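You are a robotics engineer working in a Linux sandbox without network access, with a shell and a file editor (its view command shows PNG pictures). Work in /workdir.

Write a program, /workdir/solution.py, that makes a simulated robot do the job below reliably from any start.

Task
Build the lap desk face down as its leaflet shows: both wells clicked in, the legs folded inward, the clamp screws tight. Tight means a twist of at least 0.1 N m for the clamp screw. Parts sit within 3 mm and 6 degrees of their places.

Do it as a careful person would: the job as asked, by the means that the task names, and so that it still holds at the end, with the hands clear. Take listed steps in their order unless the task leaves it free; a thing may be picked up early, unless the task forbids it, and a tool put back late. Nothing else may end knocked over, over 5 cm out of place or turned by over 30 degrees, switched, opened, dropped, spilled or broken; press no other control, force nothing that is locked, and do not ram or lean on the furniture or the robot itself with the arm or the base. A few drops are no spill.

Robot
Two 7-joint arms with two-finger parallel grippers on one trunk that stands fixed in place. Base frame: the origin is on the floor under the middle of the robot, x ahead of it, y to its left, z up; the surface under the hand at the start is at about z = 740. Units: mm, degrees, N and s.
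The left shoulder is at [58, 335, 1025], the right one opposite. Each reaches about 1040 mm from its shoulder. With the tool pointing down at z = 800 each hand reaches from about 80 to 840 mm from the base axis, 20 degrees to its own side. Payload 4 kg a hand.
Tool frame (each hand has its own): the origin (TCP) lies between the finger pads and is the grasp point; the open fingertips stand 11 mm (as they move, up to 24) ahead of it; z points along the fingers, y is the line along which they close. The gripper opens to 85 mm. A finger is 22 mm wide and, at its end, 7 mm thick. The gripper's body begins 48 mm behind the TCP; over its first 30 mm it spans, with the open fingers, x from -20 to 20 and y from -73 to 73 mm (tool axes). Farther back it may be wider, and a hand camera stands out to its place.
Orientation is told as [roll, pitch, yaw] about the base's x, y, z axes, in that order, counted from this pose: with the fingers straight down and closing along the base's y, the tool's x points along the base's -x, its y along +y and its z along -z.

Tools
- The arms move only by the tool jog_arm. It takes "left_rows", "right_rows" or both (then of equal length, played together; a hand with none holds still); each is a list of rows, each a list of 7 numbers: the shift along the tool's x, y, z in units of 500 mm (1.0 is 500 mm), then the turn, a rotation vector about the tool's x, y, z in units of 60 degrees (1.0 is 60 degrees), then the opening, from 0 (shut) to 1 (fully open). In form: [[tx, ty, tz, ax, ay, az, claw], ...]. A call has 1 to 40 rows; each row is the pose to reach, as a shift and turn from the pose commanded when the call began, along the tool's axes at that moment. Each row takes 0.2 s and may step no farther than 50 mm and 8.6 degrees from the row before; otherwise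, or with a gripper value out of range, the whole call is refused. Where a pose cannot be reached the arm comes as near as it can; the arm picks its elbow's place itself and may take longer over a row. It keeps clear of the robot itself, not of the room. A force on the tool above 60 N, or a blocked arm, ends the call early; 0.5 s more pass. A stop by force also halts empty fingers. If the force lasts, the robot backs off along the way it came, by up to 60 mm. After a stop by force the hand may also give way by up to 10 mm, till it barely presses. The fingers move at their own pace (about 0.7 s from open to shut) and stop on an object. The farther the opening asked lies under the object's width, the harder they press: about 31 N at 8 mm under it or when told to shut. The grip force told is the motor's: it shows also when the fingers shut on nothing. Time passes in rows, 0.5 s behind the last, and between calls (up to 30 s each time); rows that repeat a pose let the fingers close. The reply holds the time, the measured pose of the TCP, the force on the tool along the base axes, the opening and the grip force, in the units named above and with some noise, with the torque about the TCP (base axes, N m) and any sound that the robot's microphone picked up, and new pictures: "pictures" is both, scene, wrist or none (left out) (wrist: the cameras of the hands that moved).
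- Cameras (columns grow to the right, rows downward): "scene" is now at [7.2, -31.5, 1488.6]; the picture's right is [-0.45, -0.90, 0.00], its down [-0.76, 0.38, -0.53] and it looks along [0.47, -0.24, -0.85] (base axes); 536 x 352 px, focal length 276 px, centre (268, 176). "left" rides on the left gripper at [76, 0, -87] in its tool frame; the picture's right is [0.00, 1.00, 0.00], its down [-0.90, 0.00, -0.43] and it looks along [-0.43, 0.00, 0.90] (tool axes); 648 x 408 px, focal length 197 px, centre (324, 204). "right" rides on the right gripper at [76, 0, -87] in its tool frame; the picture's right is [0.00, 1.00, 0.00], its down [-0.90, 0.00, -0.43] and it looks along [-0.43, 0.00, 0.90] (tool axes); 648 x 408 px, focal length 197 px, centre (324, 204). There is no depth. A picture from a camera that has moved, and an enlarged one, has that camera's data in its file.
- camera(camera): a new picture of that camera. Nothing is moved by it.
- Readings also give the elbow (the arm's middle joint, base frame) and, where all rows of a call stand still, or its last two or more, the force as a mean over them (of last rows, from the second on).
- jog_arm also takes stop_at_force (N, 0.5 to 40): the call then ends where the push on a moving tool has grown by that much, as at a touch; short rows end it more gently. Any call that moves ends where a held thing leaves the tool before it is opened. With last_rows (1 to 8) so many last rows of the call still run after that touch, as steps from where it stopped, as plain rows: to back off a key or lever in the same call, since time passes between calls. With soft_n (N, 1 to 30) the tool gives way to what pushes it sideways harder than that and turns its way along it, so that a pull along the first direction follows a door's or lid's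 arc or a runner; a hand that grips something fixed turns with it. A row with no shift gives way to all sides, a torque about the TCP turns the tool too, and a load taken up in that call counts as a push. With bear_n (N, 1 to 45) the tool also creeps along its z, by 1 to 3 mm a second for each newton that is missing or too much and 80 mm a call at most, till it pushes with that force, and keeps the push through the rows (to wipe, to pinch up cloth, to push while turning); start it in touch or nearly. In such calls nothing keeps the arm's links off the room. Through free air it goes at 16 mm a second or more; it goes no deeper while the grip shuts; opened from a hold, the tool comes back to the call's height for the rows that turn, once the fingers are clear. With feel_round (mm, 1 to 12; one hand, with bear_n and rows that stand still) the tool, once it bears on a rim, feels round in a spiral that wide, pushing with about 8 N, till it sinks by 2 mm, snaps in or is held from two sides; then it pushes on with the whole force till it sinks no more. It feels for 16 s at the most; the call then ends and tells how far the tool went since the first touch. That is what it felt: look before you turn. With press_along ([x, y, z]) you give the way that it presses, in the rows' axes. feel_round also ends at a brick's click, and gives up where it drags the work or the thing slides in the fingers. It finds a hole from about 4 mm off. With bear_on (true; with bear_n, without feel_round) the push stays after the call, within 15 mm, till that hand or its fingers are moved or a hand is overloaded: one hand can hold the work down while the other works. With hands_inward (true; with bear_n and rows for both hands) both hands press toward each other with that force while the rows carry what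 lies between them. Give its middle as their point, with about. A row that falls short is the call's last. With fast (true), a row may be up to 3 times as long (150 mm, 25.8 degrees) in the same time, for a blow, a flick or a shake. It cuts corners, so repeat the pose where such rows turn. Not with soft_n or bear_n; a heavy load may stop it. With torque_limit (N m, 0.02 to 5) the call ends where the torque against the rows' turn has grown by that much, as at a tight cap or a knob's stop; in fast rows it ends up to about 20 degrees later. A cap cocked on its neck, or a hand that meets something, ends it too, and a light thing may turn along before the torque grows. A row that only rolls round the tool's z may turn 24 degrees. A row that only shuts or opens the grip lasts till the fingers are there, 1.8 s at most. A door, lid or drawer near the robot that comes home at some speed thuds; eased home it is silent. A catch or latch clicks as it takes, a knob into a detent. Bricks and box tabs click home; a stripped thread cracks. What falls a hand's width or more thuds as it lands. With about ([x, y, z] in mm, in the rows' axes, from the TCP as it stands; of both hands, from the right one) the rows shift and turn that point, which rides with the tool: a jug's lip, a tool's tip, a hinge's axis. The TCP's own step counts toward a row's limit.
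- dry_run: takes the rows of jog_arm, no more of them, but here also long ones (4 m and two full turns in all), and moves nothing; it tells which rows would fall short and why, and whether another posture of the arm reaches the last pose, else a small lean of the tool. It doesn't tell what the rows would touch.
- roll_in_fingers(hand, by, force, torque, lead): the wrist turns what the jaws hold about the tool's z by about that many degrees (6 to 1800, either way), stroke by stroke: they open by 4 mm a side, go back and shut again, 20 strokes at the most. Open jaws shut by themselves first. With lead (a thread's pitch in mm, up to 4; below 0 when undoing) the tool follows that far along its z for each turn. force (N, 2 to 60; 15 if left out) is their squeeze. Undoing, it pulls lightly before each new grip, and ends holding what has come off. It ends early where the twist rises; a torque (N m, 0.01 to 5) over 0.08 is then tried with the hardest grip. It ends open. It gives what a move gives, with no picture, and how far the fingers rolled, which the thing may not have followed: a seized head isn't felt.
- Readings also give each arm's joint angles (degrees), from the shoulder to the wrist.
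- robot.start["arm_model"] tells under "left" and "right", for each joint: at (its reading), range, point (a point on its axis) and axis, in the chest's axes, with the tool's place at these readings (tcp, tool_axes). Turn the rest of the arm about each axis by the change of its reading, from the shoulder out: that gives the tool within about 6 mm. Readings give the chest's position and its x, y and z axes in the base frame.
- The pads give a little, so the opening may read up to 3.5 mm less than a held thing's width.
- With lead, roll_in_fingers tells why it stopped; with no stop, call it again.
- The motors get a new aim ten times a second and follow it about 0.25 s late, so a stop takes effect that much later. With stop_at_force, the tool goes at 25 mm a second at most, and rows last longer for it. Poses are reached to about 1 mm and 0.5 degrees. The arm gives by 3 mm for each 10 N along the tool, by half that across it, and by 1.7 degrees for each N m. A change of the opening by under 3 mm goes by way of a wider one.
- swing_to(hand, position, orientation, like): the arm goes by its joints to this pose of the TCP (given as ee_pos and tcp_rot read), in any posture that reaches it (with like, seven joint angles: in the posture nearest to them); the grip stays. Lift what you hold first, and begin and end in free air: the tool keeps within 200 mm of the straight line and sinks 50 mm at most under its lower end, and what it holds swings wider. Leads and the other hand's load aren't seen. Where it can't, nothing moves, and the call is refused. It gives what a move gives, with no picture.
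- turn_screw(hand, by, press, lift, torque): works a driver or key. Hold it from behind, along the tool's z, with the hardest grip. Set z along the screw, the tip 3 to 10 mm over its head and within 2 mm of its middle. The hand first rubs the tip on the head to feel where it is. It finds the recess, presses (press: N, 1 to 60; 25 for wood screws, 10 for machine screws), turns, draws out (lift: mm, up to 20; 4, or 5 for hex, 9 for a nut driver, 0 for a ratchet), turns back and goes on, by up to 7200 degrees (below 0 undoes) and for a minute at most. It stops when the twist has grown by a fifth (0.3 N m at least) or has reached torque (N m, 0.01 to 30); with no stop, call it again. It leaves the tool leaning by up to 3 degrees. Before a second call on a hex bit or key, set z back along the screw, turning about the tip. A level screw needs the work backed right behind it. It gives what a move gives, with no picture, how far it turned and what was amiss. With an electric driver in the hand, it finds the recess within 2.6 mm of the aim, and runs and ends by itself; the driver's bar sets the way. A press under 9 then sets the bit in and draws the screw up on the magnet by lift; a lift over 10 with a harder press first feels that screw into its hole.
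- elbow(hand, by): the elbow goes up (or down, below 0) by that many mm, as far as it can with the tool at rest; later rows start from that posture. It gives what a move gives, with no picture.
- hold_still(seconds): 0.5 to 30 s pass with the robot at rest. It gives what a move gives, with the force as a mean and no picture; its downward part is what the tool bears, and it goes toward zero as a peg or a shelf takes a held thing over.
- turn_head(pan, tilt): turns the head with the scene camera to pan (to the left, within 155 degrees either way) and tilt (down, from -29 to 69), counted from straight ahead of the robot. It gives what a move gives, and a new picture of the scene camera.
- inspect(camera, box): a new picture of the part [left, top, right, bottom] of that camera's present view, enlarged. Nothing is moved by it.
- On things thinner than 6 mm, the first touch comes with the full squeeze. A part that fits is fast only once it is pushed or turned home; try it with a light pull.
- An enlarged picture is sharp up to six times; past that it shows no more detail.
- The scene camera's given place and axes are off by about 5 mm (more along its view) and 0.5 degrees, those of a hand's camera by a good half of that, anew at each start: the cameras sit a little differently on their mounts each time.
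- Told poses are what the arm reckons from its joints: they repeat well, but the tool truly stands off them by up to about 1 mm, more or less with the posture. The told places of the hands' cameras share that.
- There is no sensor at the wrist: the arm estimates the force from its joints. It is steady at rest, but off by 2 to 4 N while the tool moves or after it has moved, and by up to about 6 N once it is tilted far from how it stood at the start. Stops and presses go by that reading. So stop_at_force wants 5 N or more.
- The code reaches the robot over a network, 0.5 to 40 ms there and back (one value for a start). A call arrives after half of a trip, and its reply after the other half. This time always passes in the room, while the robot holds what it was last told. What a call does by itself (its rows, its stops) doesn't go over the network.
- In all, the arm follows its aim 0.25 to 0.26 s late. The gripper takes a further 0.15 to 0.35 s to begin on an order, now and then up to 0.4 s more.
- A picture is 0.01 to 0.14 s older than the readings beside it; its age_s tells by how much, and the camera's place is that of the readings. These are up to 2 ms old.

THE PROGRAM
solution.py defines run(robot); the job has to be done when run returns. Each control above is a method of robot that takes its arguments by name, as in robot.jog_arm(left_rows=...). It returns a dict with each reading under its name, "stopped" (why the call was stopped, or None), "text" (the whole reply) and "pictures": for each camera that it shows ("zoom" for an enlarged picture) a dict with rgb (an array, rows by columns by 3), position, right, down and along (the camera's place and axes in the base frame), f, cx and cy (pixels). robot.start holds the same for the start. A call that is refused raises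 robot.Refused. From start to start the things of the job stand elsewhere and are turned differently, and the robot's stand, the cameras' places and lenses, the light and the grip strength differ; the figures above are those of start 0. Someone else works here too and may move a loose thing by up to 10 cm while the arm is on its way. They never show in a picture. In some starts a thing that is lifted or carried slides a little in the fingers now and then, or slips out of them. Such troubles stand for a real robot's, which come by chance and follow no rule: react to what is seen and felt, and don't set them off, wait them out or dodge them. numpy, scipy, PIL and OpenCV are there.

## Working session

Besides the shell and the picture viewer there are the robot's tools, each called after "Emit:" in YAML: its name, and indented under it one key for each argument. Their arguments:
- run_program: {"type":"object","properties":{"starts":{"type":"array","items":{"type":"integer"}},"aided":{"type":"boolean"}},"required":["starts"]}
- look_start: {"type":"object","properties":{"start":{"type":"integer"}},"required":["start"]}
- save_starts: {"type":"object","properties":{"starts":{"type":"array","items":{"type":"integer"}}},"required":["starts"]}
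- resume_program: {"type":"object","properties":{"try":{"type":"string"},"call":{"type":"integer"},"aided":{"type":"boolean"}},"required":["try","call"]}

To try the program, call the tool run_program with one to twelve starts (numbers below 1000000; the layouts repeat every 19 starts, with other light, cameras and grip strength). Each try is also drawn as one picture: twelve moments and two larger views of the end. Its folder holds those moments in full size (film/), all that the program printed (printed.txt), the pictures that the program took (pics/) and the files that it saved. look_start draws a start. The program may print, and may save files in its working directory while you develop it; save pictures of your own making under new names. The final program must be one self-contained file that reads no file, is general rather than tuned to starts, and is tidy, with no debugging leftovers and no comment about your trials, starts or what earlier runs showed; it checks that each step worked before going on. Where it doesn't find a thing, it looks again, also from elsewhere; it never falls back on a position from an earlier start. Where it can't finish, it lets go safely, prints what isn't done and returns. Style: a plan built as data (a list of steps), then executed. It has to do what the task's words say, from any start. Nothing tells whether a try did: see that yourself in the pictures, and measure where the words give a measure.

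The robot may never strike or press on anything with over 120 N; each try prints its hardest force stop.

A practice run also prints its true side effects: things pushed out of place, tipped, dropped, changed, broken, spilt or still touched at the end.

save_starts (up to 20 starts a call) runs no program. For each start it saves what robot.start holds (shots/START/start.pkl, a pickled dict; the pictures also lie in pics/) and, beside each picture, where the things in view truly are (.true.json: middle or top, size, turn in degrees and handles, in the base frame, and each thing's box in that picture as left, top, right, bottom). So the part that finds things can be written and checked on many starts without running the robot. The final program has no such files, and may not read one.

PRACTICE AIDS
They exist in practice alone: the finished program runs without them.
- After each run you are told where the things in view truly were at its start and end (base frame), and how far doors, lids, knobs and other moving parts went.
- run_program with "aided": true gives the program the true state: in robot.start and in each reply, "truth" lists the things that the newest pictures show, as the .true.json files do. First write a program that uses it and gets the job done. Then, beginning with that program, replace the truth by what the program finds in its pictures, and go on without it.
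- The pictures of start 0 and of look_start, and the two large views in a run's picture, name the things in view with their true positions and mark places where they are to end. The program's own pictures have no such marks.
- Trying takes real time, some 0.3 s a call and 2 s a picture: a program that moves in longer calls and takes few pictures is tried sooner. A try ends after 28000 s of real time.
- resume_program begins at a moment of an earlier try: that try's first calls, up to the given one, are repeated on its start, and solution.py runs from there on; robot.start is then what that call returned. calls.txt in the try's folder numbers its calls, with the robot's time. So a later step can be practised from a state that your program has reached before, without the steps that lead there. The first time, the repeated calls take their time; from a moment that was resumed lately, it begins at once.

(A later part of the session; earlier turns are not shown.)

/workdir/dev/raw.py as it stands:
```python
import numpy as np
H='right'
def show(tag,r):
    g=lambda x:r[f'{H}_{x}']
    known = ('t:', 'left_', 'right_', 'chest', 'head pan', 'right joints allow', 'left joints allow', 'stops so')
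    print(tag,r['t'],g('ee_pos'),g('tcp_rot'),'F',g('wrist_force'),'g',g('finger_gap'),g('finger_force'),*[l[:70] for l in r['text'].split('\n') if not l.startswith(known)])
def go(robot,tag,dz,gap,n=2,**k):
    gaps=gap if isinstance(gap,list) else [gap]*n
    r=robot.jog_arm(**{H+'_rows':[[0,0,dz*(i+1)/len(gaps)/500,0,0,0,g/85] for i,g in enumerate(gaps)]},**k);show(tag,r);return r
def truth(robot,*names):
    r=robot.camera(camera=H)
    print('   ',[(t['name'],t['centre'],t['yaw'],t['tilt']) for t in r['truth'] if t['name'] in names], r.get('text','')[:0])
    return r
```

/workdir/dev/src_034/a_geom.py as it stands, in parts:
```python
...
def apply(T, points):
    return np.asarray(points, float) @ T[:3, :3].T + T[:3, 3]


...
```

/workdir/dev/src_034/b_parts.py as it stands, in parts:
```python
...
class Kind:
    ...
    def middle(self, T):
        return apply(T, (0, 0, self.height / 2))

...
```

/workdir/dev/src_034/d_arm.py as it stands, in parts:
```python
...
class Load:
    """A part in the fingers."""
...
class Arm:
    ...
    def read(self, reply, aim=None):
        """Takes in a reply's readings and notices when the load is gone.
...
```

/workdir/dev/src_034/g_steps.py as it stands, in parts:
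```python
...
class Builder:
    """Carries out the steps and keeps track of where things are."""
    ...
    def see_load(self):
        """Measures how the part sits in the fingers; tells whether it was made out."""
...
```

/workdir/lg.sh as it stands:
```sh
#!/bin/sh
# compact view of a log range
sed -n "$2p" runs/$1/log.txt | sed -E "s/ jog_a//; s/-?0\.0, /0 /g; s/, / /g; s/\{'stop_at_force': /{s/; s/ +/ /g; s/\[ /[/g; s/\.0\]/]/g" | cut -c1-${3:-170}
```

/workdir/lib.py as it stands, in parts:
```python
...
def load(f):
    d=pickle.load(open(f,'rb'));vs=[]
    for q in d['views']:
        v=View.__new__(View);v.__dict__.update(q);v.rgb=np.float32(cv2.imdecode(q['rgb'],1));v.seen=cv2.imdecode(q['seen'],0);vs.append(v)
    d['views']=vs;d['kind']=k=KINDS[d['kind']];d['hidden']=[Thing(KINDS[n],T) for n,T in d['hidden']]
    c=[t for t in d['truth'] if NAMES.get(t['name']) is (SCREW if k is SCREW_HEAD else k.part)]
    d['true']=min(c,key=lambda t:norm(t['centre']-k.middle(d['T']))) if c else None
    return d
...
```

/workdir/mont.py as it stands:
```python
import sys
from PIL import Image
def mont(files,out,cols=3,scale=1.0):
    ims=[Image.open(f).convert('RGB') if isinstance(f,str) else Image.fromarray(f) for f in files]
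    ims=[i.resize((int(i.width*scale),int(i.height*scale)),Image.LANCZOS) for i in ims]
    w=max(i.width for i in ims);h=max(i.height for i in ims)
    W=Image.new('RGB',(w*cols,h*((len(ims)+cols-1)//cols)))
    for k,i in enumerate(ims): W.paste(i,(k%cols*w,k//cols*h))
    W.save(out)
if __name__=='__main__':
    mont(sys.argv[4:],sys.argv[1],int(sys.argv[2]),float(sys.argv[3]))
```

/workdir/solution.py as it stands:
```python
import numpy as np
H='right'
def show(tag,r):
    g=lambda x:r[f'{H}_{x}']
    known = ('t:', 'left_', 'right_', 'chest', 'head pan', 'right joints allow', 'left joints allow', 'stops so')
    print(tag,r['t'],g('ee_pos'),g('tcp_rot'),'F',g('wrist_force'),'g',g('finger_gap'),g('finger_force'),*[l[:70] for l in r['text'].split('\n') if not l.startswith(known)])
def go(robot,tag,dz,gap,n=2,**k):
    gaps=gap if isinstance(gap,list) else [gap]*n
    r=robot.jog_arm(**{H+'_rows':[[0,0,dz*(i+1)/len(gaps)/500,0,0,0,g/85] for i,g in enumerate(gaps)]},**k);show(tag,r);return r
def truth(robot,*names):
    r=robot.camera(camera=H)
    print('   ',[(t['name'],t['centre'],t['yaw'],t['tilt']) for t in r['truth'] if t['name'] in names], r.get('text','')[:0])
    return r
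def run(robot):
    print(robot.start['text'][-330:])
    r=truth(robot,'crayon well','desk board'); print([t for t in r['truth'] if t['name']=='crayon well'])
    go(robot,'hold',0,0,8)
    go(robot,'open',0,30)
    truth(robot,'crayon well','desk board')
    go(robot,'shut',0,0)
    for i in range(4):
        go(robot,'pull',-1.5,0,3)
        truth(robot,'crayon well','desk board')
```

Emit:
resume_program:
  try: "034_start49"
  call: 58
  aided: true

```text
start 49: the program ran to its end; ended at 118 s after 13 calls; force stops 0; side effects: ld groove is still touched; picture: runs/035_start49/film.png
truly, at the start (base frame, mm): desk board middle [407.0, -133.0, 755.0], turned -87.0 degrees; folding leg middle [369.0, -411.0, 745.0], turned -95.0 degrees; folding leg middle [590.0, -421.0, 745.0], turned -63.0 degrees; leg clamp middle [450.0, 102.0, 744.0], turned -166.0 degrees; leg clamp middle [667.0, -262.0, 744.0], turned 107.0 degrees; leg clamp middle [657.0, -103.0, 744.0], turned -159.0 degrees; leg clamp middle [597.0, -111.0, 744.0], turned 173.0 degrees; clamp screw middle [641.0, 101.0, 751.0], turned 128.0 degrees; clamp screw middle [552.0, -77.0, 751.0], turned -149.0 degrees; clamp screw middle [579.0, 133.0, 751.0], turned -155.0 degrees; clamp screw middle [513.0, 149.0, 751.0], turned -172.0 degrees; pen well middle [586.0, -262.0, 753.0], turned -138.0 degrees; crayon well middle [619.0, -165.0, 752.0], turned -96.0 degrees; bangle middle [575.0, 250.0, 747.0], turned 130.0 degrees; bangle middle [670.0, 250.0, 747.0], turned -173.0 degrees; bangle middle [570.0, 345.0, 747.0], turned -150.0 degrees
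truly, at the end (base frame, mm): desk board middle [407.0, -133.0, 755.0], turned -87.0 degrees; folding leg middle [369.0, -411.0, 745.0], turned -95.0 degrees; folding leg middle [590.0, -421.0, 745.0], turned -63.0 degrees; leg clamp middle [450.0, 102.0, 744.0], turned -166.0 degrees; leg clamp middle [667.0, -262.0, 744.0], turned 107.0 degrees; leg clamp middle [657.0, -103.0, 744.0], turned -159.0 degrees; leg clamp middle [597.0, -111.0, 744.0], turned 173.0 degrees; clamp screw middle [641.0, 101.0, 751.0], turned 128.0 degrees; clamp screw middle [552.0, -77.0, 751.0], turned -149.0 degrees; clamp screw middle [579.0, 133.0, 751.0], turned -155.0 degrees; clamp screw middle [513.0, 149.0, 751.0], turned -172.0 degrees; pen well middle [411.0, -211.0, 757.0], turned 134.0 degrees; crayon well middle [403.0, -55.0, 762.0], turned 93.0 degrees; screw holder middle [620.0, 0.0, 746.0], turned -90.0 degrees; assembly screwdriver middle [719.0, 13.0, 755.0], turned -88.0 degrees; bangle middle [575.0, 250.0, 747.0], turned 130.0 degrees
tool's z of: [360.0, -90.0]
chest position: [-0.2, 0.1, 1024.8]
chest axes: [[1.0, 0.0, 0.0], [0.0, 1.0, 0.0], [0.0, 0.0, 1.0]]
head pan, tilt: [0.1, 57.9]
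heard: snap
stopped in row 12 (right hand): the force on the tool changed by as much as was asked; the commanded pose now lies on the row's line, as far along as the tool got
    [('desk board', [407.0, -133.0, 755.0], -87.0, 0), ('crayon well', [403.0, -55.0, 756.0], 93.0, 0)] 
[{'name': 'crayon well', 'centre': [403.0, -55.0, 756.0], 'size': [32.0, 92.0, 25.0], 'yaw': 93.0, 'tilt': 0, 'foot_top_z': [743.0, 768.0]}]
hold 110.6 [403.6, -54.9, 779.4] [0.1, -0.2, 2.7] F [0.5, -0.7, 2.9] g 22.0 21.3
open 111.9 [403.6, -55.0, 779.4] [0.1, -0.3, 3.0] F [0.3, -0.9, 2.0] g 30.0 0.1 heard: pop
    [('desk board', [407.0, -133.0, 755.0], -87.0, 0), ('crayon well', [403.0, -55.0, 755.0], 93.0, 0)] 
shut 113.2 [403.6, -55.0, 779.3] [0.1, -0.3, 3.0] F [0.2, -1.0, 2.0] g 22.0 21.1
pull 114.4 [403.2, -55.0, 780.5] [0.1, -0.3, 3.0] F [-0.2, -1.4, 1.3] g 22.0 20.6
    [('desk board', [407.0, -133.0, 755.0], -87.0, 0), ('crayon well', [403.0, -55.0, 757.0], 93.0, 0)] 
pull 115.5 [403.2, -55.1, 782.8] [0.1, -0.3, 3.0] F [0.6, -1.4, -0.2] g 22.0 20.7
    [('desk board', [407.0, -133.0, 755.0], -87.0, 0), ('crayon well', [403.0, -55.0, 759.0], 93.0, 0)] 
pull 116.7 [403.4, -54.9, 783.6] [0.1, -0.3, 3.0] F [-0.1, -1.0, -0.7] g 22.0 20.4
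    [('desk board', [407.0, -133.0, 755.0], -87.0, 0), ('crayon well', [403.0, -55.0, 760.0], 93.0, 0)] 
pull 117.8 [403.5, -55.1, 785.6] [0.1, -0.3, 3.0] F [0.0, -1.2, -1.5] g 22.0 20.4
    [('desk board', [407.0, -133.0, 755.0], -87.0, 0), ('crayon well', [403.0, -55.0, 762.0], 93.0, 0)]
```

```bash
cd /workdir; cat > st6.py <<'EOF'
import re,sys,glob,numpy as np
np.set_printoptions(precision=2,suppress=True,linewidth=220,sign=' ',floatmode='fixed')
def nums(s): return np.array([float(x) for x in re.findall(r'-?\d+\.?\d*',s)])
for d in sorted(sum((glob.glob(f'runs/{a}_*') for a in sys.argv[2:]),[])):
    try: L=open(d+'/log.txt').read().split('\n')
    except: continue
    cur=None
    for i,l in enumerate(L):
        if '== insert' in l: cur=l
        if ' load [' in l: load=nums(l.split('load')[1])
        m=re.search(r'see_board.*ypr(\[.*?\])',l)
        if m: by=nums(m[1])[0]
        if 'heard: snap' in l and sys.argv[1] in cur:
            k=[x for x in L[i+1:i+4] if 'jog_a' in x][0]
            a,b=[re.search(r'p(\[.*?\]) r(\[.*?\]) F(\[.*?\]) T(\S+) g(\S+)/(\S+) q3,7=\S+,(\S+)',x) for x in (l,k)]
            f=lambda j:np.round(nums(b[j])-nums(a[j]),1)
            print(d[5:].ljust(11),'POP' if 'pop' in k else '   ',f(1),f(2),f(3),'T',a[4],b[4],'q7',a[7],'mis %.1f'%((nums(a[2])[2]-by-(load[3]-90)+45)%90-45),'dt %.1f'%(nums(k)[0]-nums(l)[0]))
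EOF
python3 st6.py crayon 026 032 034 | sed 's/0 / /g; s/0\]/]/g'
```

```text
026_start      [ 0.1  0.0  0.0] [ 0.0  0.5  0.0] [ 3.1  2.2 -1.2] T 0.02 -0.03 q7 126.2 mis -0.1 dt 1.3
026_start1      [ 0.0  0.0  0.1] [ 0.0  0.0  0.0] [ 0.8  0.0  0.0] T 0.09 0.08 q7 127.2 mis 0.1 dt 1.1
026_start15 POP [ 0.0  0.0  0.0] [ 0.0  0.0 -0.5] [ 0.1  0.2 -1.1] T 0.05 0.17 q7 143.1 mis 0.3 dt 1.4
026_start2      [ 0.0  0.0  0.1] [ 0.0  0.0  0.0] [-0.3 -0.1 -0.6] T 0. 0.01 q7 -41.1 mis 0.1 dt 1.5
026_start5      [-0.2 -0.1  0.0] [ 0.0  0.5  0.0] [-1.1 -0.6 -0.2] T 0.03 -0.01 q7 -50.9 mis 0.2 dt 1.7
026_start6      [ 0.1 -0.1  0.0] [ 0.0  0.5  0.0] [ 0.4 -0.2  0.9] T 0. 0.06 q7 130.5 mis 0.1 dt 1.4
026_start7      [ 0.2  0.1  0.1] [ 0.0  0.5  0.0] [-1.3 -0.6 -1.2] T 0.12 0.01 q7 126.6 mis 0.1 dt 1.3
026_start8      [ 0.0  0.2  1.1] [-0.1  0.5  0.0] [-0.8 -2.1  2.8] T 0.15 -0.01 q7 127.4 mis 0.1 dt 1.3
026_start9      [ 0.2  0.0  0.0] [ 0.0  0.5  0.0] [ 0.3  0.4 -0.7] T 0.21 0.32 q7 137.2 mis -0.2 dt 1.3
032_start1     [ 0.0  0.0  0.0] [ 0.0  0.0  0.0] [ 0.6 -0.1 -0.6] T 0.04 0.05 q7 134.7 mis 0.1 dt 1.3
032_start11     [-0.1  0.0  0.0] [ 0.0  0.0  0.0] [-0.3 -0.5 -0.1] T 0.1 0.11 q7 143.8 mis 0.2 dt 1.1
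032_start12     [ 0.0  0.0  0.0] [ 0.0  0.0  0.0] [-0.3 -0.1  0.3] T -0.04 -0.03 q7 134.4 mis 0.1 dt 1.3
032_start13     [ 0.0  0.0  0.0] [ 0.0  0.0  0.0] [-0.1 -0.1 -0.5] T -0.17 -0.23 q7 126.9 mis -0.2 dt 1.4
032_start14     [-0.2 -0.1  0.9] [ 0.0  0.0  0.0] [-0.2 -0.1  0.5] T 0.05 -0.03 q7 134.2 mis 0.2 dt 1.3
032_start16     [ 0.0  0.0  0.0] [ 0.0  0.0  0.0] [ 0.3 -0.2 -0.2] T 0. 0.06 q7 -34. mis 0. dt 1.3
032_start17     [ 0.0  0.0  0.0] [ 0.0  0.0  0.0] [ 0.5 -0.4  0.2] T 0.13 0.09 q7 -48.1 mis 0.2 dt 1.1
032_start18     [ 0.9  0.1  0.0] [ 0.0  0.0  0.0] [-0.3 -0.1 -1.6] T -0.05 0. q7 136.2 mis -0.2 dt 1.3
032_start3      [ 0.0  0.0  0.0] [ 0.0  0.0  0.0] [-0.2 -0.8 -0.1] T -0.02 -0.07 q7 127.8 mis -0.1 dt 1.3
032_start7      [ 0.0  0.0  0.1] [ 0.0  0.0  0.0] [ 0.3  0.5  0.4] T -0.08 -0.09 q7 127. mis -0.2 dt 1.3
034_start38     [ 0.0  0.0  0.0] [ 0.0  0.0  0.0] [ 0.0  0.1 -0.9] T 0.06 0.02 q7 126.2 mis 0.1 dt 1.1
034_start39     [ 0.1  0.0  0.0] [ 0.0  0.0  0.0] [ 0.0  0.2 -0.3] T 0.14 0.15 q7 126.2 mis 0. dt 1.3
034_start4 POP [ 0.1  0.0 -0.1] [ 0.0  0.0  0.3] [ 0.0  0.6 -0.5] T 0.02 -0.01 q7 138.6 mis -0.3 dt 1.4
034_start41     [-0.2 -0.1  0.0] [ 0.0  0.0  0.1] [  6.2   6.3 -25.4] T -0.01 -0.02 q7 129. mis -0.2 dt 1.5
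034_start42     [ 0.3  0.1  0.6] [ 0.0  0.0  0.0] [-0.8  0.0  2.5] T -0.02 -0.04 q7 136.4 mis -0. dt 1.3
034_start43     [-0.1 -0.2 -0.2] [-0.2  0.0  0.0] [-0.3 -0.9 -0.6] T 0.31 0.16 q7 -50.2 mis 0. dt 1.2
034_start44     [ 0.0  0.0  0.0] [ 0.0  0.0  0.0] [ 0.0 -0.3 -0.1] T 0.17 0.16 q7 130.1 mis -0.3 dt 1.3
034_start45     [ 0.1  0.0  0.0] [ 0.0  0.5  0.0] [ 0.0  1.1 -1.1] T 0.34 0.25 q7 127.3 mis 0.1 dt 1.3
034_start46 POP [ 0.2  0.1  0.0] [ 0.0 -0.3  0.4] [ 0.5 -0.3  0.3] T 0.09 -0.02 q7 126.1 mis -0.3 dt 1.3
034_start47     [ 0.0 -0.1  0.0] [ 0.5  0.0  0.0] [-0.9 -0.9  0.2] T -0.01 -0.14 q7 136.8 mis 0.2 dt 1.3
034_start48     [ 0.0  0.0  0.0] [ 0.0  0.0  0.0] [-0.1  0.0 -0.5] T 0.1 0.1 q7 134.3 mis 0.1 dt 1.3
034_start49 POP [-0.2 -0.1  0.0] [ 0.0 -0.1  0.3] [-0.3 -0.1 -1.3] T 0.1 0.14 q7 144. mis -0.3 dt 1.4
```

```bash
cd /workdir && cat dev/raw.py > solution.py; cat >> solution.py <<'EOF'
def run(robot):
    go(robot,'open',0,30)
    truth(robot,'crayon well','desk board')
    go(robot,'up',-25,30,3)
    go(robot,'shut',0,0)
    go(robot,'touch',20,0,14,stop_at_force=7)
    truth(robot,'crayon well','desk board')
    go(robot,'bear',0,0,8,bear_n=25)
    truth(robot,'crayon well','desk board')
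    go(robot,'up',-15,0,3)
    r=go(robot,'open',0,30)
    truth(robot,'crayon well','desk board')
    go(robot,'down',r['right_ee_pos'][2]-779.6,30,6)
    go(robot,'shut',0,0)
    for i in range(4):
        go(robot,'pull',-1.5,0,3)
        truth(robot,'crayon well','desk board')
EOF
```

```text
(no output)
```

Emit:
resume_program:
  try: "034_start49"
  call: 58
  aided: true

```text
start 49: the program ran to its end; ended at 128 s after 21 calls; force stops 0; side effects: ld groove is still touched; picture: runs/036_start49/film.png
truly, at the start (base frame, mm): desk board middle [407.0, -133.0, 755.0], turned -87.0 degrees; folding leg middle [369.0, -411.0, 745.0], turned -95.0 degrees; folding leg middle [590.0, -421.0, 745.0], turned -63.0 degrees; leg clamp middle [450.0, 102.0, 744.0], turned -166.0 degrees; leg clamp middle [667.0, -262.0, 744.0], turned 107.0 degrees; leg clamp middle [657.0, -103.0, 744.0], turned -159.0 degrees; leg clamp middle [597.0, -111.0, 744.0], turned 173.0 degrees; clamp screw middle [641.0, 101.0, 751.0], turned 128.0 degrees; clamp screw middle [552.0, -77.0, 751.0], turned -149.0 degrees; clamp screw middle [579.0, 133.0, 751.0], turned -155.0 degrees; clamp screw middle [513.0, 149.0, 751.0], turned -172.0 degrees; pen well middle [586.0, -262.0, 753.0], turned -138.0 degrees; crayon well middle [619.0, -165.0, 752.0], turned -96.0 degrees; bangle middle [575.0, 250.0, 747.0], turned 130.0 degrees; bangle middle [670.0, 250.0, 747.0], turned -173.0 degrees; bangle middle [570.0, 345.0, 747.0], turned -150.0 degrees
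truly, at the end (base frame, mm): desk board middle [407.0, -133.0, 755.0], turned -87.0 degrees; folding leg middle [369.0, -411.0, 745.0], turned -95.0 degrees; folding leg middle [590.0, -421.0, 745.0], turned -63.0 degrees; leg clamp middle [450.0, 102.0, 744.0], turned -166.0 degrees; leg clamp middle [667.0, -262.0, 744.0], turned 107.0 degrees; leg clamp middle [657.0, -103.0, 744.0], turned -159.0 degrees; leg clamp middle [597.0, -111.0, 744.0], turned 173.0 degrees; clamp screw middle [641.0, 101.0, 751.0], turned 128.0 degrees; clamp screw middle [513.0, 149.0, 751.0], turned -172.0 degrees; pen well middle [411.0, -211.0, 757.0], turned 134.0 degrees; crayon well middle [403.0, -55.0, 762.0], turned 93.0 degrees; screw holder middle [620.0, 0.0, 746.0], turned -90.0 degrees; assembly screwdriver middle [719.0, 13.0, 755.0], turned -88.0 degrees; bangle middle [575.0, 250.0, 747.0], turned 130.0 degrees; bangle middle [670.0, 250.0, 747.0], turned -173.0 degrees; bangle middle [570.0, 345.0, 747.0], turned -150.0 degrees
open 109.8 [403.4, -55.0, 779.4] [0.1, -0.3, 3.0] F [0.7, -1.0, 1.7] g 30.0 0.0 heard: pop
    [('desk board', [407.0, -133.0, 755.0], -87.0, 0), ('crayon well', [403.0, -55.0, 755.0], 93.0, 0)] 
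up 110.9 [403.3, -54.8, 805.1] [0.2, -0.3, 3.0] F [0.0, -0.6, -1.6] g 30.0 0.1
shut 112.4 [403.3, -54.8, 805.1] [0.1, -0.3, 3.0] F [-0.1, -0.9, -1.7] g 0.0 16.2
touch 115.2 [403.3, -55.0, 792.4] [0.1, -0.3, 3.0] F [0.3, -1.1, 2.7] g 0.0 16.0 heard: snap stopped in row 11 (right hand): the force on the tool changed by as mu
    [('desk board', [407.0, -133.0, 755.0], -87.0, 0), ('crayon well', [403.0, -55.0, 756.0], 93.0, 0)] 
bear 117.3 [403.3, -54.9, 792.3] [0.2, -0.3, 3.0] F [-4.5, -5.7, 25.4] g 0.0 10.8
    [('desk board', [407.0, -133.0, 755.0], -87.0, 0), ('crayon well', [403.0, -55.0, 756.0], 93.0, 0)] 
up 118.5 [403.1, -54.8, 796.0] [0.2, -0.3, 3.0] F [-0.1, -1.2, -0.2] g 0.0 16.5
open 120.0 [403.1, -54.8, 796.1] [0.2, -0.3, 3.0] F [-0.7, -0.9, -0.4] g 30.0 0.0
    [('desk board', [407.0, -133.0, 755.0], -87.0, 0), ('crayon well', [403.0, -55.0, 756.0], 93.0, 0)] 
down 121.7 [403.1, -54.7, 779.5] [0.1, -0.3, 3.0] F [-0.3, 1.1, 1.3] g 30.0 0.1
shut 123.2 [403.2, -54.8, 779.7] [0.1, -0.3, 3.0] F [0.6, 0.8, 1.5] g 22.0 20.3
pull 124.4 [402.8, -55.0, 779.7] [0.1, -0.2, 3.1] F [1.1, 1.7, -0.9] g 22.0 21.0
    [('desk board', [407.0, -133.0, 755.0], -87.0, 0), ('crayon well', [402.0, -55.0, 756.0], 93.0, 0)] 
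pull 125.7 [403.3, -54.7, 783.1] [0.2, -0.3, 3.0] F [-0.3, 0.9, -0.4] g 22.0 20.5 heard: pop
    [('desk board', [407.0, -133.0, 755.0], -87.0, 0), ('crayon well', [403.0, -55.0, 759.0], 93.0, 0)] 
pull 126.8 [403.1, -54.8, 783.9] [0.2, -0.3, 3.0] F [-0.7, 1.2, -0.8] g 22.0 20.7
    [('desk board', [407.0, -133.0, 755.0], -87.0, 0), ('crayon well', [403.0, -55.0, 760.0], 93.0, 0)] 
pull 128.0 [403.0, -54.8, 785.9] [0.2, -0.3, 3.0] F [-0.8, 1.3, -1.0] g 22.0 20.7
    [('desk board', [407.0, -133.0, 755.0], -87.0, 0), ('crayon well', [403.0, -55.0, 762.0], 93.0, 0)]
```

```bash
cd /workdir; python3 mont.py v/a.png 3 1 runs/034_start45/see149.png runs/034_start49/see037.png runs/034_start46/see114.png runs/034_start46/see117.png runs/034_start46/see111.png runs/034_start46/see115.png; n=$(grep -n 'SEE 111' runs/034_start46/log.txt | cut -d: -f1); ./lg.sh 034_start46 $((n-5)),$((n+42)) 190
```

```text
 825.9 #459 SEE 110 calibrate_hand board s1.00 mid[346.93 -77.07 745.46] ypr[-93.59 0.05 -0.11] d[1.97 0.78 4.12] TRUE [346 -77 755] y-93 t0
 825.9 #459 cal [76.65 1.41 -86.56 89.96 -0.14 -25.47] [346.12 -78.59 739.86 -93.59 -0.13 0.05]
 830.0 #460 l swing p[636.9 154.5 824.7] r[0.1 0.1 105.1] F[0.2 -1.3 0.6] T-0.09 g85.0/0.1 q3,7=0.2,58.3 ey240
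 831.1 #461 l 3x[1.9 -7.0 0 0 0 0 85] p[644.4 154.0 824.6] r[0 0 105.1] F[-0.7 0.6 -0.9] T0.08 g85.0/0.0 q3,7=0.3,58.5 ey239
 832.8 #462 l 2x[0 0 0 0 0 0 24.6] p[644.4 154.0 824.7] r[0 0 105.1] F[-0.9 0.4 -1.4] T0.1 g24.6/0.0 q3,7=0.3,58.5 ey239
 832.8 #463 SEE 111 see_loose screw s0.85 mid[644.64 155.36 750.4 ] ypr[0.04 0. 0. ] d[0.02 1.07 0.07] TRUE [644 156 751] y-63 t0
 832.8 #463 SEE 112 see_loose LYING s0.18 mid[637.75 168.01 745.54] ypr[-53.23 0. 0. ] d[-6.87 13.73 0.01] TRUE [644 156 751] y-63 t0
 833.9 #464 l 1x[-1.0 -0.3 9.9 0 0 0 24.6] p[644.7 155.0 814.8] r[0 0 105.1] F[0.4 -0.5 -1] T0.27 g24.6/0.1 q3,7=0.2,58.6 ey239
 836.4 #465 l 10x[0 0 36.0 0 0 0 24.6] {s7} p[644.3 155.4 778.5] r[0.1 0 105.1] F[0.5 0.8 0] T0.22 g24.6/0.2 q3,7=0.0,58.5 ey236
 837.8 #466 l 2x[0 0 0 0 0 0 0] p[644.3 155.3 778.8] r[0.1 0 105.1] F[0.4 0.7 -0.2] T0.19 g10.5/37.3 q3,7=0.0,58.5 ey236
 839.3 #467 l 5x[0 0 -46.0 0 0 0 0] p[644.8 155.4 824.2] r[0.1 0 105.1] F[0.3 0.8 -1.4] T0.14 g10.5/37.5 q3,7=-0.2,58.4 ey241
 839.3 #467 == insert screw 3
 840.5 #468 l 3x[-1.9 7.0 0 0 0 0 0] p[637.4 155.5 824.7] r[0.1 0 105.1] F[2.7 1.0 -1.1] T0.02 g10.5/36.3 q3,7=-0.3,58.1 ey242
 843.4 #469 l swing p[284.1 -227.8 846.4] r[0 -0.2 11.6] F[1.5 1.1 0.9] T-0.01 g10.5/36.8 q3,7=-3.0,98.6 ey38
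 844.5 #470 l 3x[0 0 0 0 0 0 0] p[284.7 -227.5 845.8] r[0.1 -0.1 11.7] F[1.6 1.7 0.8] T0.04 g10.5/36.1 q3,7=-3.0,98.6 ey38
 844.5 #471 SEE 113 see_load screw s0.60 mid[284.65 -227.5 817.29] ypr[-93.36 0.03 0.1 ] d[-0.05 -0.07 -0.11] TRUE [285 -227 818] y-157 t1
 844.5 #471 SEE 114 see_load screw s0.74 mid[286.73 -227.1 815.29] ypr[-93.36 0.91 3.39] d[2.03 0.33 -2.11] TRUE [285 -227 818] y-157 t1
 844.5 #471 load [-2.63 -0.09 40.82 105.07 0.79 -3.31]
 844.5 #472 SEE 115 see_board board s0.98 mid[345.83 -78.48 746.2 ] ypr[-93.4 -0.01 -0. ] d[-0.3 0.12 0.2 ] TRUE [346 -77 755] y-93 t0
 845.7 #473 l 1x[0 -0.2 7.8 -0.1 3.4 -0.2 0] p[284.3 -228.2 838.1] r[0.2 3.3 11.6] F[-1.7 -0.1 -0.6] T0.05 g10.5/37.2 q3,7=-4.9,101.0 ey38
 847.4 #474 l 6x[-1.3 0 22.0 0 0 0 0] {s7} p[285.2 -228.0 815.7] r[0.2 3.2 11.6] F[1.2 -0.8 0.9] T0.17 g10.5/36.9 q3,7=-5.0,100.9 ey32
 849.6 #475 l 13x[-1.1 0 18.0 0 0 0 0] {s7} p[284.8 -227.8 810.8] r[0.2 3.2 11.6] F[-0.5 0.6 0.8] T0.27 g10.5/36.7 q3,7=-5.2,100.8 ey31 stopped in row 8 (left hand): the force on the tool ch
 851.7 #476 l 8x[0 0 0 0 0 0 0] {'bear_n': 8} p[285.0 -228.6 810.5] r[0 3.2 11.6] F[-1.2 1.9 8] T0.16 g10.5/37.0 q3,7=-5.3,100.8 ey31
 868.6 #477 l 8x[0 0 0 0 0 0 0] {'feel_round': 2 'bear_n': 8} p[284.6 -229.1 809.7] r[-0.4 3.2 11.2] F[2.9 3.5 6.6] T0.17 g10.9/36.7 q3,7=-7.6,99.8 ey34 the left tool went since the first to
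 868.6 #477 inserted False
 868.6 #477 == insert screw 3
 869.5 #478 l 2x[1.0 -0.1 -18.3 0 0 0 0] p[282.5 -228.4 822.7] r[0.3 3.6 11.7] F[0.9 0.8 -0.1] T-0.12 g10.9/36.8 q3,7=-7.9,99.3 ey37
 870.9 #479 l 4x[-0.7 0.3 -25.3 0.2 -0.2 0 0] p[284.5 -227.6 848] r[-0.3 3.2 11.6] F[0.7 -0.6 -1.5] T-0.07 g10.9/36.7 q3,7=-8.1,99.2 ey46
 870.9 #480 SEE 116 see_load screw s0.44 mid[285.25 -227.71 817.31] ypr[-93.39 -0.33 0.3 ] d[0.4 0.06 -0.12] TRUE [283 -227 820] y-155 t9
 870.9 #480 SEE 117 see_load screw s0.60 mid[284.51 -227.95 817.12] ypr[-93.4 -2.04 -6.04] d[-0.34 -0.18 -0.3 ] TRUE [283 -227 820] y-155 t9
 870.9 #480 load [-1.09 -0.2 41.14 105.09 -0.92 3.02]
 870.9 #481 SEE 118 see_board board s0.98 mid[346.06 -78.87 746.3 ] ypr[-93.48 -0.02 0. ] d[0.24 -0.39 0.3 ] TRUE [346 -77 755] y-93 t0
 872.2 #482 l 2x[2.6 -0.2 9.9 0 -6.6 0.1 0] p[281.5 -229.1 838.8] r[-0.2 -3.4 11.7] F[0.6 -0.1 -1.5] T0.15 g10.9/36.7 q3,7=-4.5,93.9 ey34
 873.9 #483 l 6x[1.2 0 22.0 0 0 0 0] {s7} p[281.6 -228.4 816.5] r[-0.1 -3.3 11.7] F[-0.7 -0.3 -0.3] T0.09 g10.9/36.5 q3,7=-4.6,93.6 ey28
 876.4 #484 l 13x[1.0 0 18.0 0 0 0 0] {s7} p[281.8 -229.0 810] r[-0.1 -3.3 11.7] F[-0.7 1.3 -0.7] T0.19 g10.9/36.9 q3,7=-4.7,93.4 ey26 stopped in row 10 (left hand): the force on the tool ch
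 878.5 #485 l 8x[0 0 0 0 0 0 0] {'bear_n': 8} p[282.0 -229.4 809.8] r[-0.3 -3.3 11.7] F[-1.1 3.6 7.7] T0.22 g10.9/37.0 q3,7=-4.8,93.4 ey26
 895.2 #486 l 8x[0 0 0 0 0 0 0] {'feel_round': 2 'bear_n': 8} p[281.9 -229.5 809.4] r[-0.5 -3.4 12.8] F[0.1 3.6 8.7] T-0.1 g10.9/37.0 q3,7=-6.4,91.2 ey27 the left tool went since the first t
 895.2 #486 inserted False
 895.2 #486 == set_down screw 3
 895.2 #486 == free_spot screw 3
 897.9 #487 l 2x[-1.1 -0.2 -18.4 0 0 0 0] p[281.9 -229.6 822.2] r[-0.1 -3.6 11.8] F[-0.4 1.0 -0.8] T-0.09 g10.9/36.5 q3,7=-6.8,92.0 ey31
 899.0 #488 l 3x[0 0 0 -0.1 3.6 0 0] p[282.0 -229.4 821.7] r[0.2 0.1 11.7] F[1.6 2.0 -1.2] T-0.03 g10.9/36.5 q3,7=-9.0,94.9 ey35
 899.8 #489 l 1x[0 0 -7.2 0 0 0 0] p[282.0 -229.2 829] r[0.2 0.1 11.7] F[1.0 0.8 -1.3] T0.07 g10.9/36.4 q3,7=-9.1,94.9 ey37
 903.6 #490 l swing p[526.4 -77.9 837] r[0 0.2 104.9] F[-1.2 -0.7 -0.9] T0.18 g10.9/36.1 q3,7=-0.5,33.9 ey116
 904.7 #491 l 3x[0 0 0 -0.1 -3.2 0 0] p[525.9 -78.3 836.5] r[-0.1 -3.1 104.9] F[0.3 -0.5 -0.8] T0.18 g10.9/36.4 q3,7=0.5,32.7 ey103
 907.4 #492 l 11x[2.9 -0.1 51.9 0 0 0 0] {s7} p[525.8 -78.0 784.6] r[-0.1 -3.1 104.9] F[-1.5 2.2 -0.6] T0.25 g10.9/37.1 q3,7=0.3,32.4 ey94
 909.8 #493 l 9x[0.4 0 8.0 0 0 0 0] {s5} p[526.1 -78.5 778.1] r[-0.1 -3.1 104.9] F[-0.5 2.1 2.9] T0.23 g10.9/36.8 q3,7=0.3,32.4 ey93
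 911.1 #494 l 2x[0 0 0 0 0 0 18.6] p[526.0 -78.5 776.9] r[-0.1 -3.1 104.9] F[-0.6 2.5 1.3] T0.04 g18.3/0.1 q3,7=0.3,32.4 ey92
```

View /workdir/v/a.png

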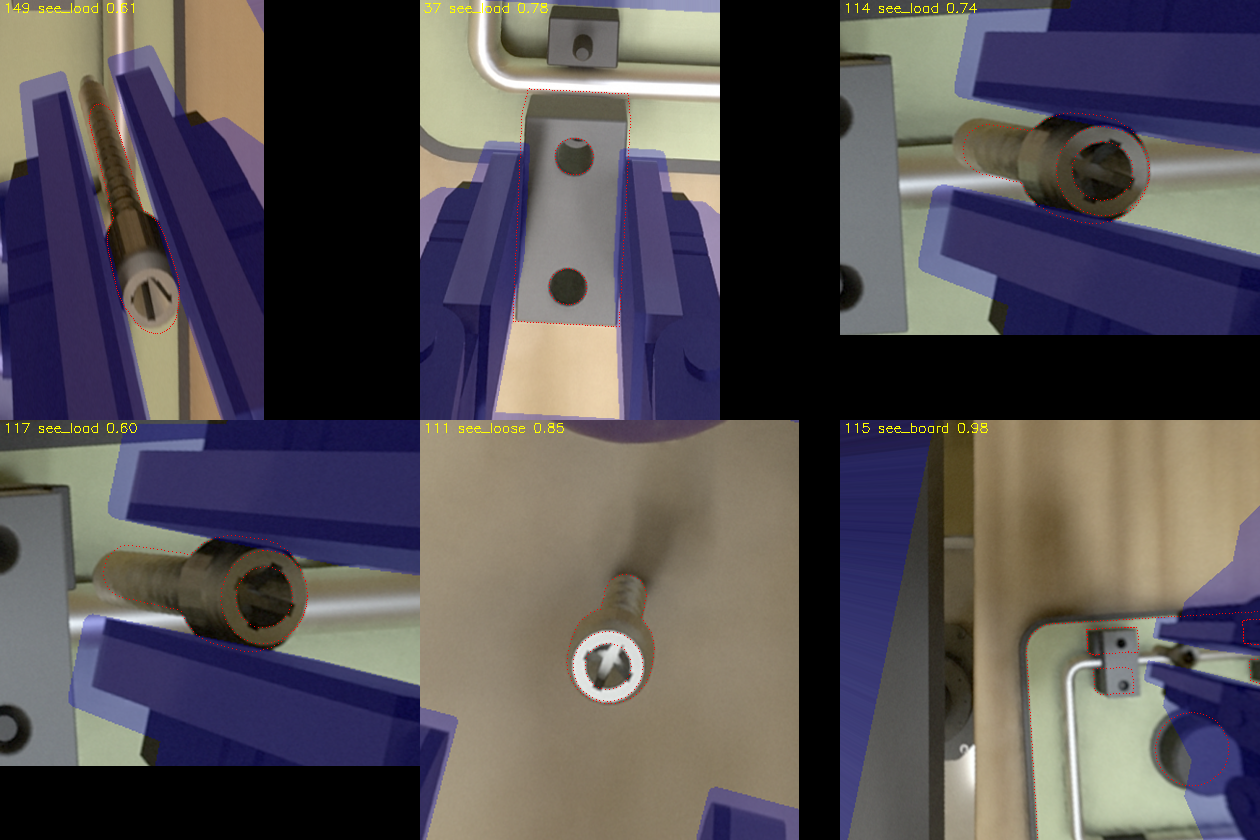

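```bash
cd /workdir && cat t9.py; n=$(grep -n 'SEE 147' runs/034_start45/log.txt | cut -d: -f1); ./lg.sh 034_start45 $((n+1)),$((n+32)) 180 | grep -v swing
```

```text
import lib
from lib import *
class A:
    def look_at(s,*a): return s.v
B=Builder.__new__(Builder)
_r=refine;log=[]
def rf(*a,**k):
    r=_r(*a,**k);log.append(r);return r
lib.refine=rf
def job(f):
    d=load(f);a=B.arm=A();a.v=d['views'][0];a.T=d['tool'];k=d['kind']
    a.load=Load(k,inv(a.T)@d['guesses'][0],d['gap'],None);log.clear()
    ok=B.see_load();T=a.T@a.load.T
    e=lambda T:(k.part.middle(T@k.tumble)-d['true']['centre'])@a.T[:3,:3]
    return f[5:-4],k.name,ok,[round(s,2) for _,s in log],e(d['guesses'][0]),e(log[0][0]),e(T),six(T)[3:],round(d['s'],2)
fs=[f for f in sorted(glob.glob(f'runs/{sys.argv[1]}_*/see*.pkl')) if (lambda d:d['fn']=='see_load' and len(d['guesses'])==1)(pickle.load(open(f,'rb')))]
from multiprocessing import Pool
with Pool(2) as p: R=p.map(job,fs)
np.set_printoptions(precision=1)
for r in R:
    if abs(r[6][:2]).max()>1.2 or (len(r[3])>1 and r[3][1]>r[3][0]+.1) or not r[2]: print(*r)
for k in PARTS:
    q=[r for r in R if r[1]==k.name and abs(r[4]).max()<4]
    print(k.name,len(q),*[f"{n} {np.mean([r[i] for r in q],0)}±{np.std([r[i] for r in q],0)}" for n,i in(('prior',4),('final',6))])
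1108.1 #616 r 2x[-8.2 0 5.7 0.5 0 -0.4 24.6] p[486.3 71.1 799.6] r[0.2 54.0 -67.9] F[0.6 -1.2 1.6] T0.24 g24.4/0.1 q3,7=-2.9,138.9 ey-234
1110.6 #617 r 10x[-29.1 0 21.2 0 0 0 24.6] {s7} p[486.2 70.2 763.9] r[0.2 54.0 -68] F[0.1 -0.8 2.2] T0.13 g24.4/0.0 q3,7=-3.7,141.8 ey-233
1112.1 #618 r 2x[0 0 0 0 0 0 0] p[486.1 70.2 763.9] r[0.2 54.0 -68] F[0 -0.1 2.4] T0.11 g10.3/30.2 q3,7=-3.7,141.8 ey-233
1113.6 #619 r 5x[37.2 0 -27.0 0 0 0 0] p[485.7 70.1 810] r[0.2 53.9 -68] F[-1.2 -1.1 -1.7] T-0.17 g10.3/29.7 q3,7=-2.7,138.1 ey-235
1113.6 #619 == insert screw 4
1121.2 #624 r 3x[0 0 0 0 0 0 0] p[485.7 70.5 809.7] r[0 -0.1 -68.1] F[0.8 0 -1] T-0.17 g10.3/29.9 q3,7=-1.4,67.8 ey-115
1122.1 #625 r 2x[0 0 -14.1 0 0 0 0] p[485.9 71.0 823.9] r[0 -0.1 -68.1] F[0.2 -0.3 -1.7] T-0.07 g10.3/30.0 q3,7=-1.5,67.8 ey-119
1139.1 #629 r 3x[0 0 0 0 0 0 0] p[385.9 -193.4 840] r[0.4 -26.6 74.1] F[-1.0 -1.1 -0.9] T0.04 g10.3/29.8 q3,7=-0.4,-48.6 ey-335
1139.1 #630 SEE 148 see_load LYING s0.79 mid[389.15 -180.17 817.12] ypr[68.15 -80.55 5. ] d[-0.65 -1.18 -0.2 ] TRUE [390 -177 817] y91 t2
1139.1 #630 SEE 149 see_load LYING s0.61 mid[393.39 -166.51 811.58] ypr[-92.14 -88.92 166.37] d[3.59 12.47 -5.74] TRUE [390 -177 817] y91 t2
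1139.1 #630 load [-6.41 0.21 29.81 1.11 -54. 0.21]
1139.1 #631 SEE 150 see_board board s0.92 mid[340.22 -24.95 746.02] ypr[-90.79 0.01 0.02] d[-0.28 -0.41 0.02] TRUE [340 -24 755] y-91 t0
1140.7 #632 r 2x[3.5 -0.4 9.2 0 0 -1.3 0] p[386.7 -193.1 829.8] r[-0.5 -26.7 75.4] F[-1.2 -1.1 1.7] T-0.06 g10.3/29.9 q3,7=-2.4,-42.6 ey-340
1142.4 #633 r 6x[9.8 0.2 19.7 0 0 0 0] {s7} p[386.4 -192.7 807.9] r[-0.5 -26.7 75.3] F[-0.3 -0.5 0.9] T0.14 g10.3/29.6 q3,7=-5.6,-32.8 ey-350
1145.3 #634 r 13x[8.0 0.1 16.1 0 0 0 0] {s7} p[386.5 -192.9 795.2] r[-0.3 -26.5 75.5] F[-0.5 -1.8 1.9] T0.15 g10.3/30.1 q3,7=-6.8,-27.7 ey-354 stopped in row 12 (right hand): the f
1145.3 #634 inserted True
1146.6 #635 r 2x[0 0 0 0 0 0 18.6] p[386.4 -192.6 794.7] r[-0.3 -26.5 75.5] F[-0.2 -0.2 -0.4] T0.04 g18.8/0.1 q3,7=-6.9,-27.4 ey-354
1146.6 #635 == check_seat screw 4
1147.5 #636 r 2x[-8.3 -0.1 -16.6 0 0 0 18.6] p[386.4 -193.1 813.9] r[-0.4 -26.5 75.4] F[-0.7 -1.4 -1.4] T0.09 g18.8/0.1 q3,7=-4.4,-36.8 ey-345
1148.6 #637 r 3x[-6.1 0.4 -13.8 0.2 0 1.2 18.6] p[385.4 -193.5 828.4] r[-0.3 -26.5 74.5] F[-1.3 -2.0 -1.1] T-0.06 g18.8/0.2 q3,7=-2.5,-42.8 ey-340
1148.6 #638 SEE 151 see_board board s0.96 mid[340.61 -24.64 745.99] ypr[-90.7 0.01 0.02] d[0.39 0.31 -0.01] TRUE [341 -24 755] y-91 t0
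1148.6 #639 SEE 152 check_seat screw head s0.77 mid[390.39 -178.26 771.24] ypr[-90.7 0.28 0.08] d[-0.33 -0.39 0.14] TRUE [390 -177 771] y92 t0
1148.6 #639 SEE 153 check_seat screw head s0.77 mid[390.39 -178.26 771.24] ypr[-90.7 0.28 0.08] d[-0.33 -0.39 0.14] TRUE [390 -177 771] y92 t0
1148.6 #639 == tighten screw 4
```

```bash
cd /workdir && cat > t14.py <<'EOF'
import lib
from lib import *
class A:
    def look_at(s,*a): return s.v
B=Builder.__new__(Builder)
_r=refine;log=[]
def rf(*a,**k):
    r=_r(*a,**k);log.append(r);return r
lib.refine=rf
def job(f):
    d=load(f);a=B.arm=A();v=a.v=d['views'][0];a.T=d['tool'];k=d['kind'];G=d['guesses'][0]
    a.load=Load(k,inv(a.T)@G,d['gap'],None);log.clear()
    ok=B.see_load();T=a.T@a.load.T
    e=lambda T:(k.part.middle(T@k.tumble)-d['true']['centre'])@a.T[:3,:3]
    def sh(T):
        p,q=apply(T,k.points)-v.eye,apply(G,k.points)-v.eye
        return norm(np.cross(p,q/norm(q,axis=1,keepdims=True)),axis=1).max()
    return dict(f=f[5:-4],k=k.name,ok=ok,s=[round(s,2) for _,s in log],prior=e(G),es=[e(t) for t,_ in log],sh=[round(float(sh(t)),1) for t,_ in log],e=e(T),tilt=d['true']['tilt'])
fs=[f for r in sys.argv[1:] for f in sorted(glob.glob(f'runs/{r}_*/see*.pkl')) if (lambda d:d['fn']=='see_load' and len(d['guesses'])==1)(pickle.load(open(f,'rb')))]
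from multiprocessing import Pool
with Pool(2) as p: R=p.map(job,fs)
np.set_printoptions(precision=1)
for r in R:
    if abs(r['e'][:2]).max()>1.7 or max(r['s'])>r['s'][0]+.1 or not r['ok'] or abs(r['prior']).max()>2.2: print(r['f'].replace('start','').replace('see',''),r['k'][:6],'' if r['ok'] else 'NO',r['s'],r['sh'],'prior',r['prior'],'final',r['e'],'t',r['tilt'])
for k in PARTS:
    q=[r for r in R if r['k']==k.name and abs(r['prior']).max()<2.2]
    print(k.name,len(q),*[f"{n} {np.mean([r[n] for r in q],0)}±{np.std([r[n] for r in q],0)}" for n in('prior','e')],'shift',np.percentile([r['sh'][0] for r in q],[50,95,100]),np.percentile([r['sh'][-1] for r in q],[50,95,100]))
EOF
time python3 t14.py 032 033 034 | sed -E 's/ +/ /g; s/\[ /[/g'
```

```text
032_11/024 leg [0.52, 0.61] [1.7, 9.0] prior [-0.3 -0.2 -6.4] final [0.5 -0.3 -6.2] t 4
032_11/057 screw [0.57, 0.81] [0.5, 1.8] prior [0.2 0.2 1.2] final [-0.9 0.2 1.1] t 2
032_13/005 pen we [0.16, 1.0] [0.8, 7.4] prior [-0.5 0.4 -9.2] final [-0.4 0.5 1.1] t 0
032_13/008 pen we [0.32, 0.94] [1.6, 9.1] prior [7. -2.2 -6.1] final [-0.1 -0.5 0.9] t 18
032_13/030 leg [0.51, 0.7] [0.3, 13.4] prior [-0.3 0.2 -4. ] final [-0.5 0.3 -3.9] t 3
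032_18/011 crayon [0.55, 0.97] [1.4, 2.9] prior [-0.1 0.1 -3.2] final [-0.2 0.1 1.1] t 0
032_18/017 leg [0.53, 0.83] [1.8, 8.7] prior [0.2 0.7 -3.9] final [-0.5 0.6 -3. ] t 3
032_7/017 leg [0.47, 0.87] [2.3, 30.7] prior [30.8 -0.2 0.5] final [0.1 -0.1 1.6] t 0
032_7/020 leg [0.26, 0.87] [2.0, 30.3] prior [27.9 0.7 -0.2] final [-0.8 0.6 2.9] t 6
032_7/022 leg [0.24, 0.87] [1.3, 30.1] prior [27.9 0.4 -0. ] final [-0.7 0.4 2.9] t 6
032_7/024 leg [0.27, 0.87] [2.0, 30.0] prior [28. 0.3 -0.5] final [-0.7 0.5 2.3] t 5
032_7/026 leg [0.26, 0.88] [1.6, 29.9] prior [28.3 -0.1 -0.4] final [-0.4 -0. 2.4] t 6
032_7/029 leg [0.34, 0.87] [2.2, 28.5] prior [27.7 2.3 -1.4] final [0.1 0.3 2.9] t 3
033_2/079 clamp [0.38, 0.55] [0.7, 1.8] prior [-2.7 0.4 6.9] final [-2.6 0.7 6.9] t 20
033_2/104 screw [0.57, 0.8] [0.4, 1.2] prior [-0.2 0.3 0.3] final [-0.6 0.3 -0.3] t 3
033_5/027 crayon [0.46, 1.0] [1.6, 9.7] prior [-10. 0.8 0.7] final [-0.3 0.4 -2.2] t 180
033_6/028 leg [0.35, 0.95] [0.6, 16.3] prior [0.4 -0.5 -9.7] final [0.6 -1.1 -6.6] t 7
033_6/034 leg [0.7, 0.87] [2.3, 7.1] prior [0.4 0.6 -3.7] final [-0.2 1.5 0.4] t 3
033_7/056 clamp [0.74, 0.86] [0.7, 1.2] prior [-0.3 -0. 1.7] final [-0.1 0.1 0.7] t 175
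033_7/063 screw [0.58, 0.73] [0.4, 0.6] prior [-0. -0.6 -0. ] final [-0.5 -0.7 0.6] t 2
033_8/036 leg [0.69, 0.77] [0.4, 3.7] prior [-1.4 -0.4 11.3] final [-1.5 -0.4 11.2] t 8
034_39/032 clamp [0.66, 0.83] [1.7, 1.8] prior [-0.2 0.3 -2.4] final [-0.8 0.7 0.8] t 0
034_41/011 crayon [0.63, 0.95] [1.3, 2.1] prior [-0.3 -0.4 -1.5] final [-0.6 -0.5 2.2] t 0
034_41/018 leg [0.39, 0.91] [0.7, 9.5] prior [-0.3 0.5 -5.7] final [-0.4 0.8 -3.6] t 4
034_41/051 clamp [0.56, 0.77] [1.1, 1.2] prior [-0.3 0.4 -1. ] final [-0.9 0.3 1.5] t 0
034_42/023 leg [0.42, 0.86] [2.0, 5.1] prior [-1.2 0.3 -3.1] final [-1. 0.4 -0.7] t 2
034_42/047 clamp [0.51, 0.93] [1.6, 1.9] prior [-0. -0.3 -2. ] final [0.1 -0.3 0.6] t 0
034_43/044 clamp [0.77, 0.89] [0.5, 0.6] prior [-0. 0.1 0. ] final [0.5 -0. -0.5] t 0
034_44/026 leg [0.51, 0.84] [0.7, 5.7] prior [0.2 -0.1 -2. ] final [-0.6 -0.2 -0.4] t 2
034_45/011 crayon [0.67, 0.98] [0.5, 1.6] prior [-0.2 -0.1 -1.6] final [-0.5 -0.1 1.2] t 0
034_45/094 screw [0.64, 0.8] [0.8, 0.8] prior [-0.8 -0.1 1. ] final [0.2 -0.1 -0.8] t 4
034_45/148 screw [0.79, 0.55] [1.0, 2.9] prior [0.5 -0.3 -0.6] final [1.8 -0.1 -1. ] t 2
034_46/113 screw [0.6, 0.75] [0.1, 1.2] prior [0.4 -0.4 0.6] final [-1.7 -0.5 2.7] t 1
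034_46/116 screw [0.45, 0.6] [0.3, 1.6] prior [-1.8 -1.1 2.5] final [-1.4 -1.2 2.8] t 9
034_47/066 screw [0.74, 0.86] [0.2, 1.0] prior [-0.1 -0. -0. ] final [-0.7 0.1 -0.1] t 1
034_48/046 clamp [0.73, 0.84] [0.3, 0.4] prior [0.2 0.4 0.7] final [0.5 0.2 0.2] t 0
034_49/036 clamp [0.59, 0.78] [0.2, 1.2] prior [-0.4 -0. 0.8] final [3.8 -0.2 -4.6] t 0
034_49/054 clamp [0.51, 0.86] [1.7, 2.1] prior [0.5 -0.3 -1.9] final [0.7 -0.3 1. ] t 0
leg 51 prior [-0. 0. 0.]±[0.6 0.3 0.5] e [-0. 0.1 0.5]±[0.5 0.4 0.3] shift [0.7 1.8 2.7] [0.8 5.6 9.1]
crayon well 28 prior [-0.3 -0.1 0.5]±[0.6 0.5 0.6] e [-0.3 -0.1 0.6]±[0.5 0.5 0.4] shift [0.3 1. 1.3] [0.3 1.4 2.1]
pen well 31 prior [0.1 0.1 0.7]±[0.5 0.4 0.3] e [-0.2 0.1 0.9]±[0.5 0.4 0.3] shift [0.2 0.6 1.1] [0.2 0.6 1.1]
clamp 109 prior [-0. 0. 0.4]±[0.5 0.4 0.6] e [-0.1 -0. 0.6]±[0.6 0.4 0.7] shift [0.3 0.8 1.8] [0.4 1.2 2.2]
screw 96 prior [0. 0. 0.1]±[0.4 0.4 0.4] e [0.1 0. 0. ]±[0.5 0.5 0.5] shift [0.2 0.5 1. ] [0.3 1.1 2.9]
real	0m57.769s
user	1m41.405s
sys	0m1.393s
```

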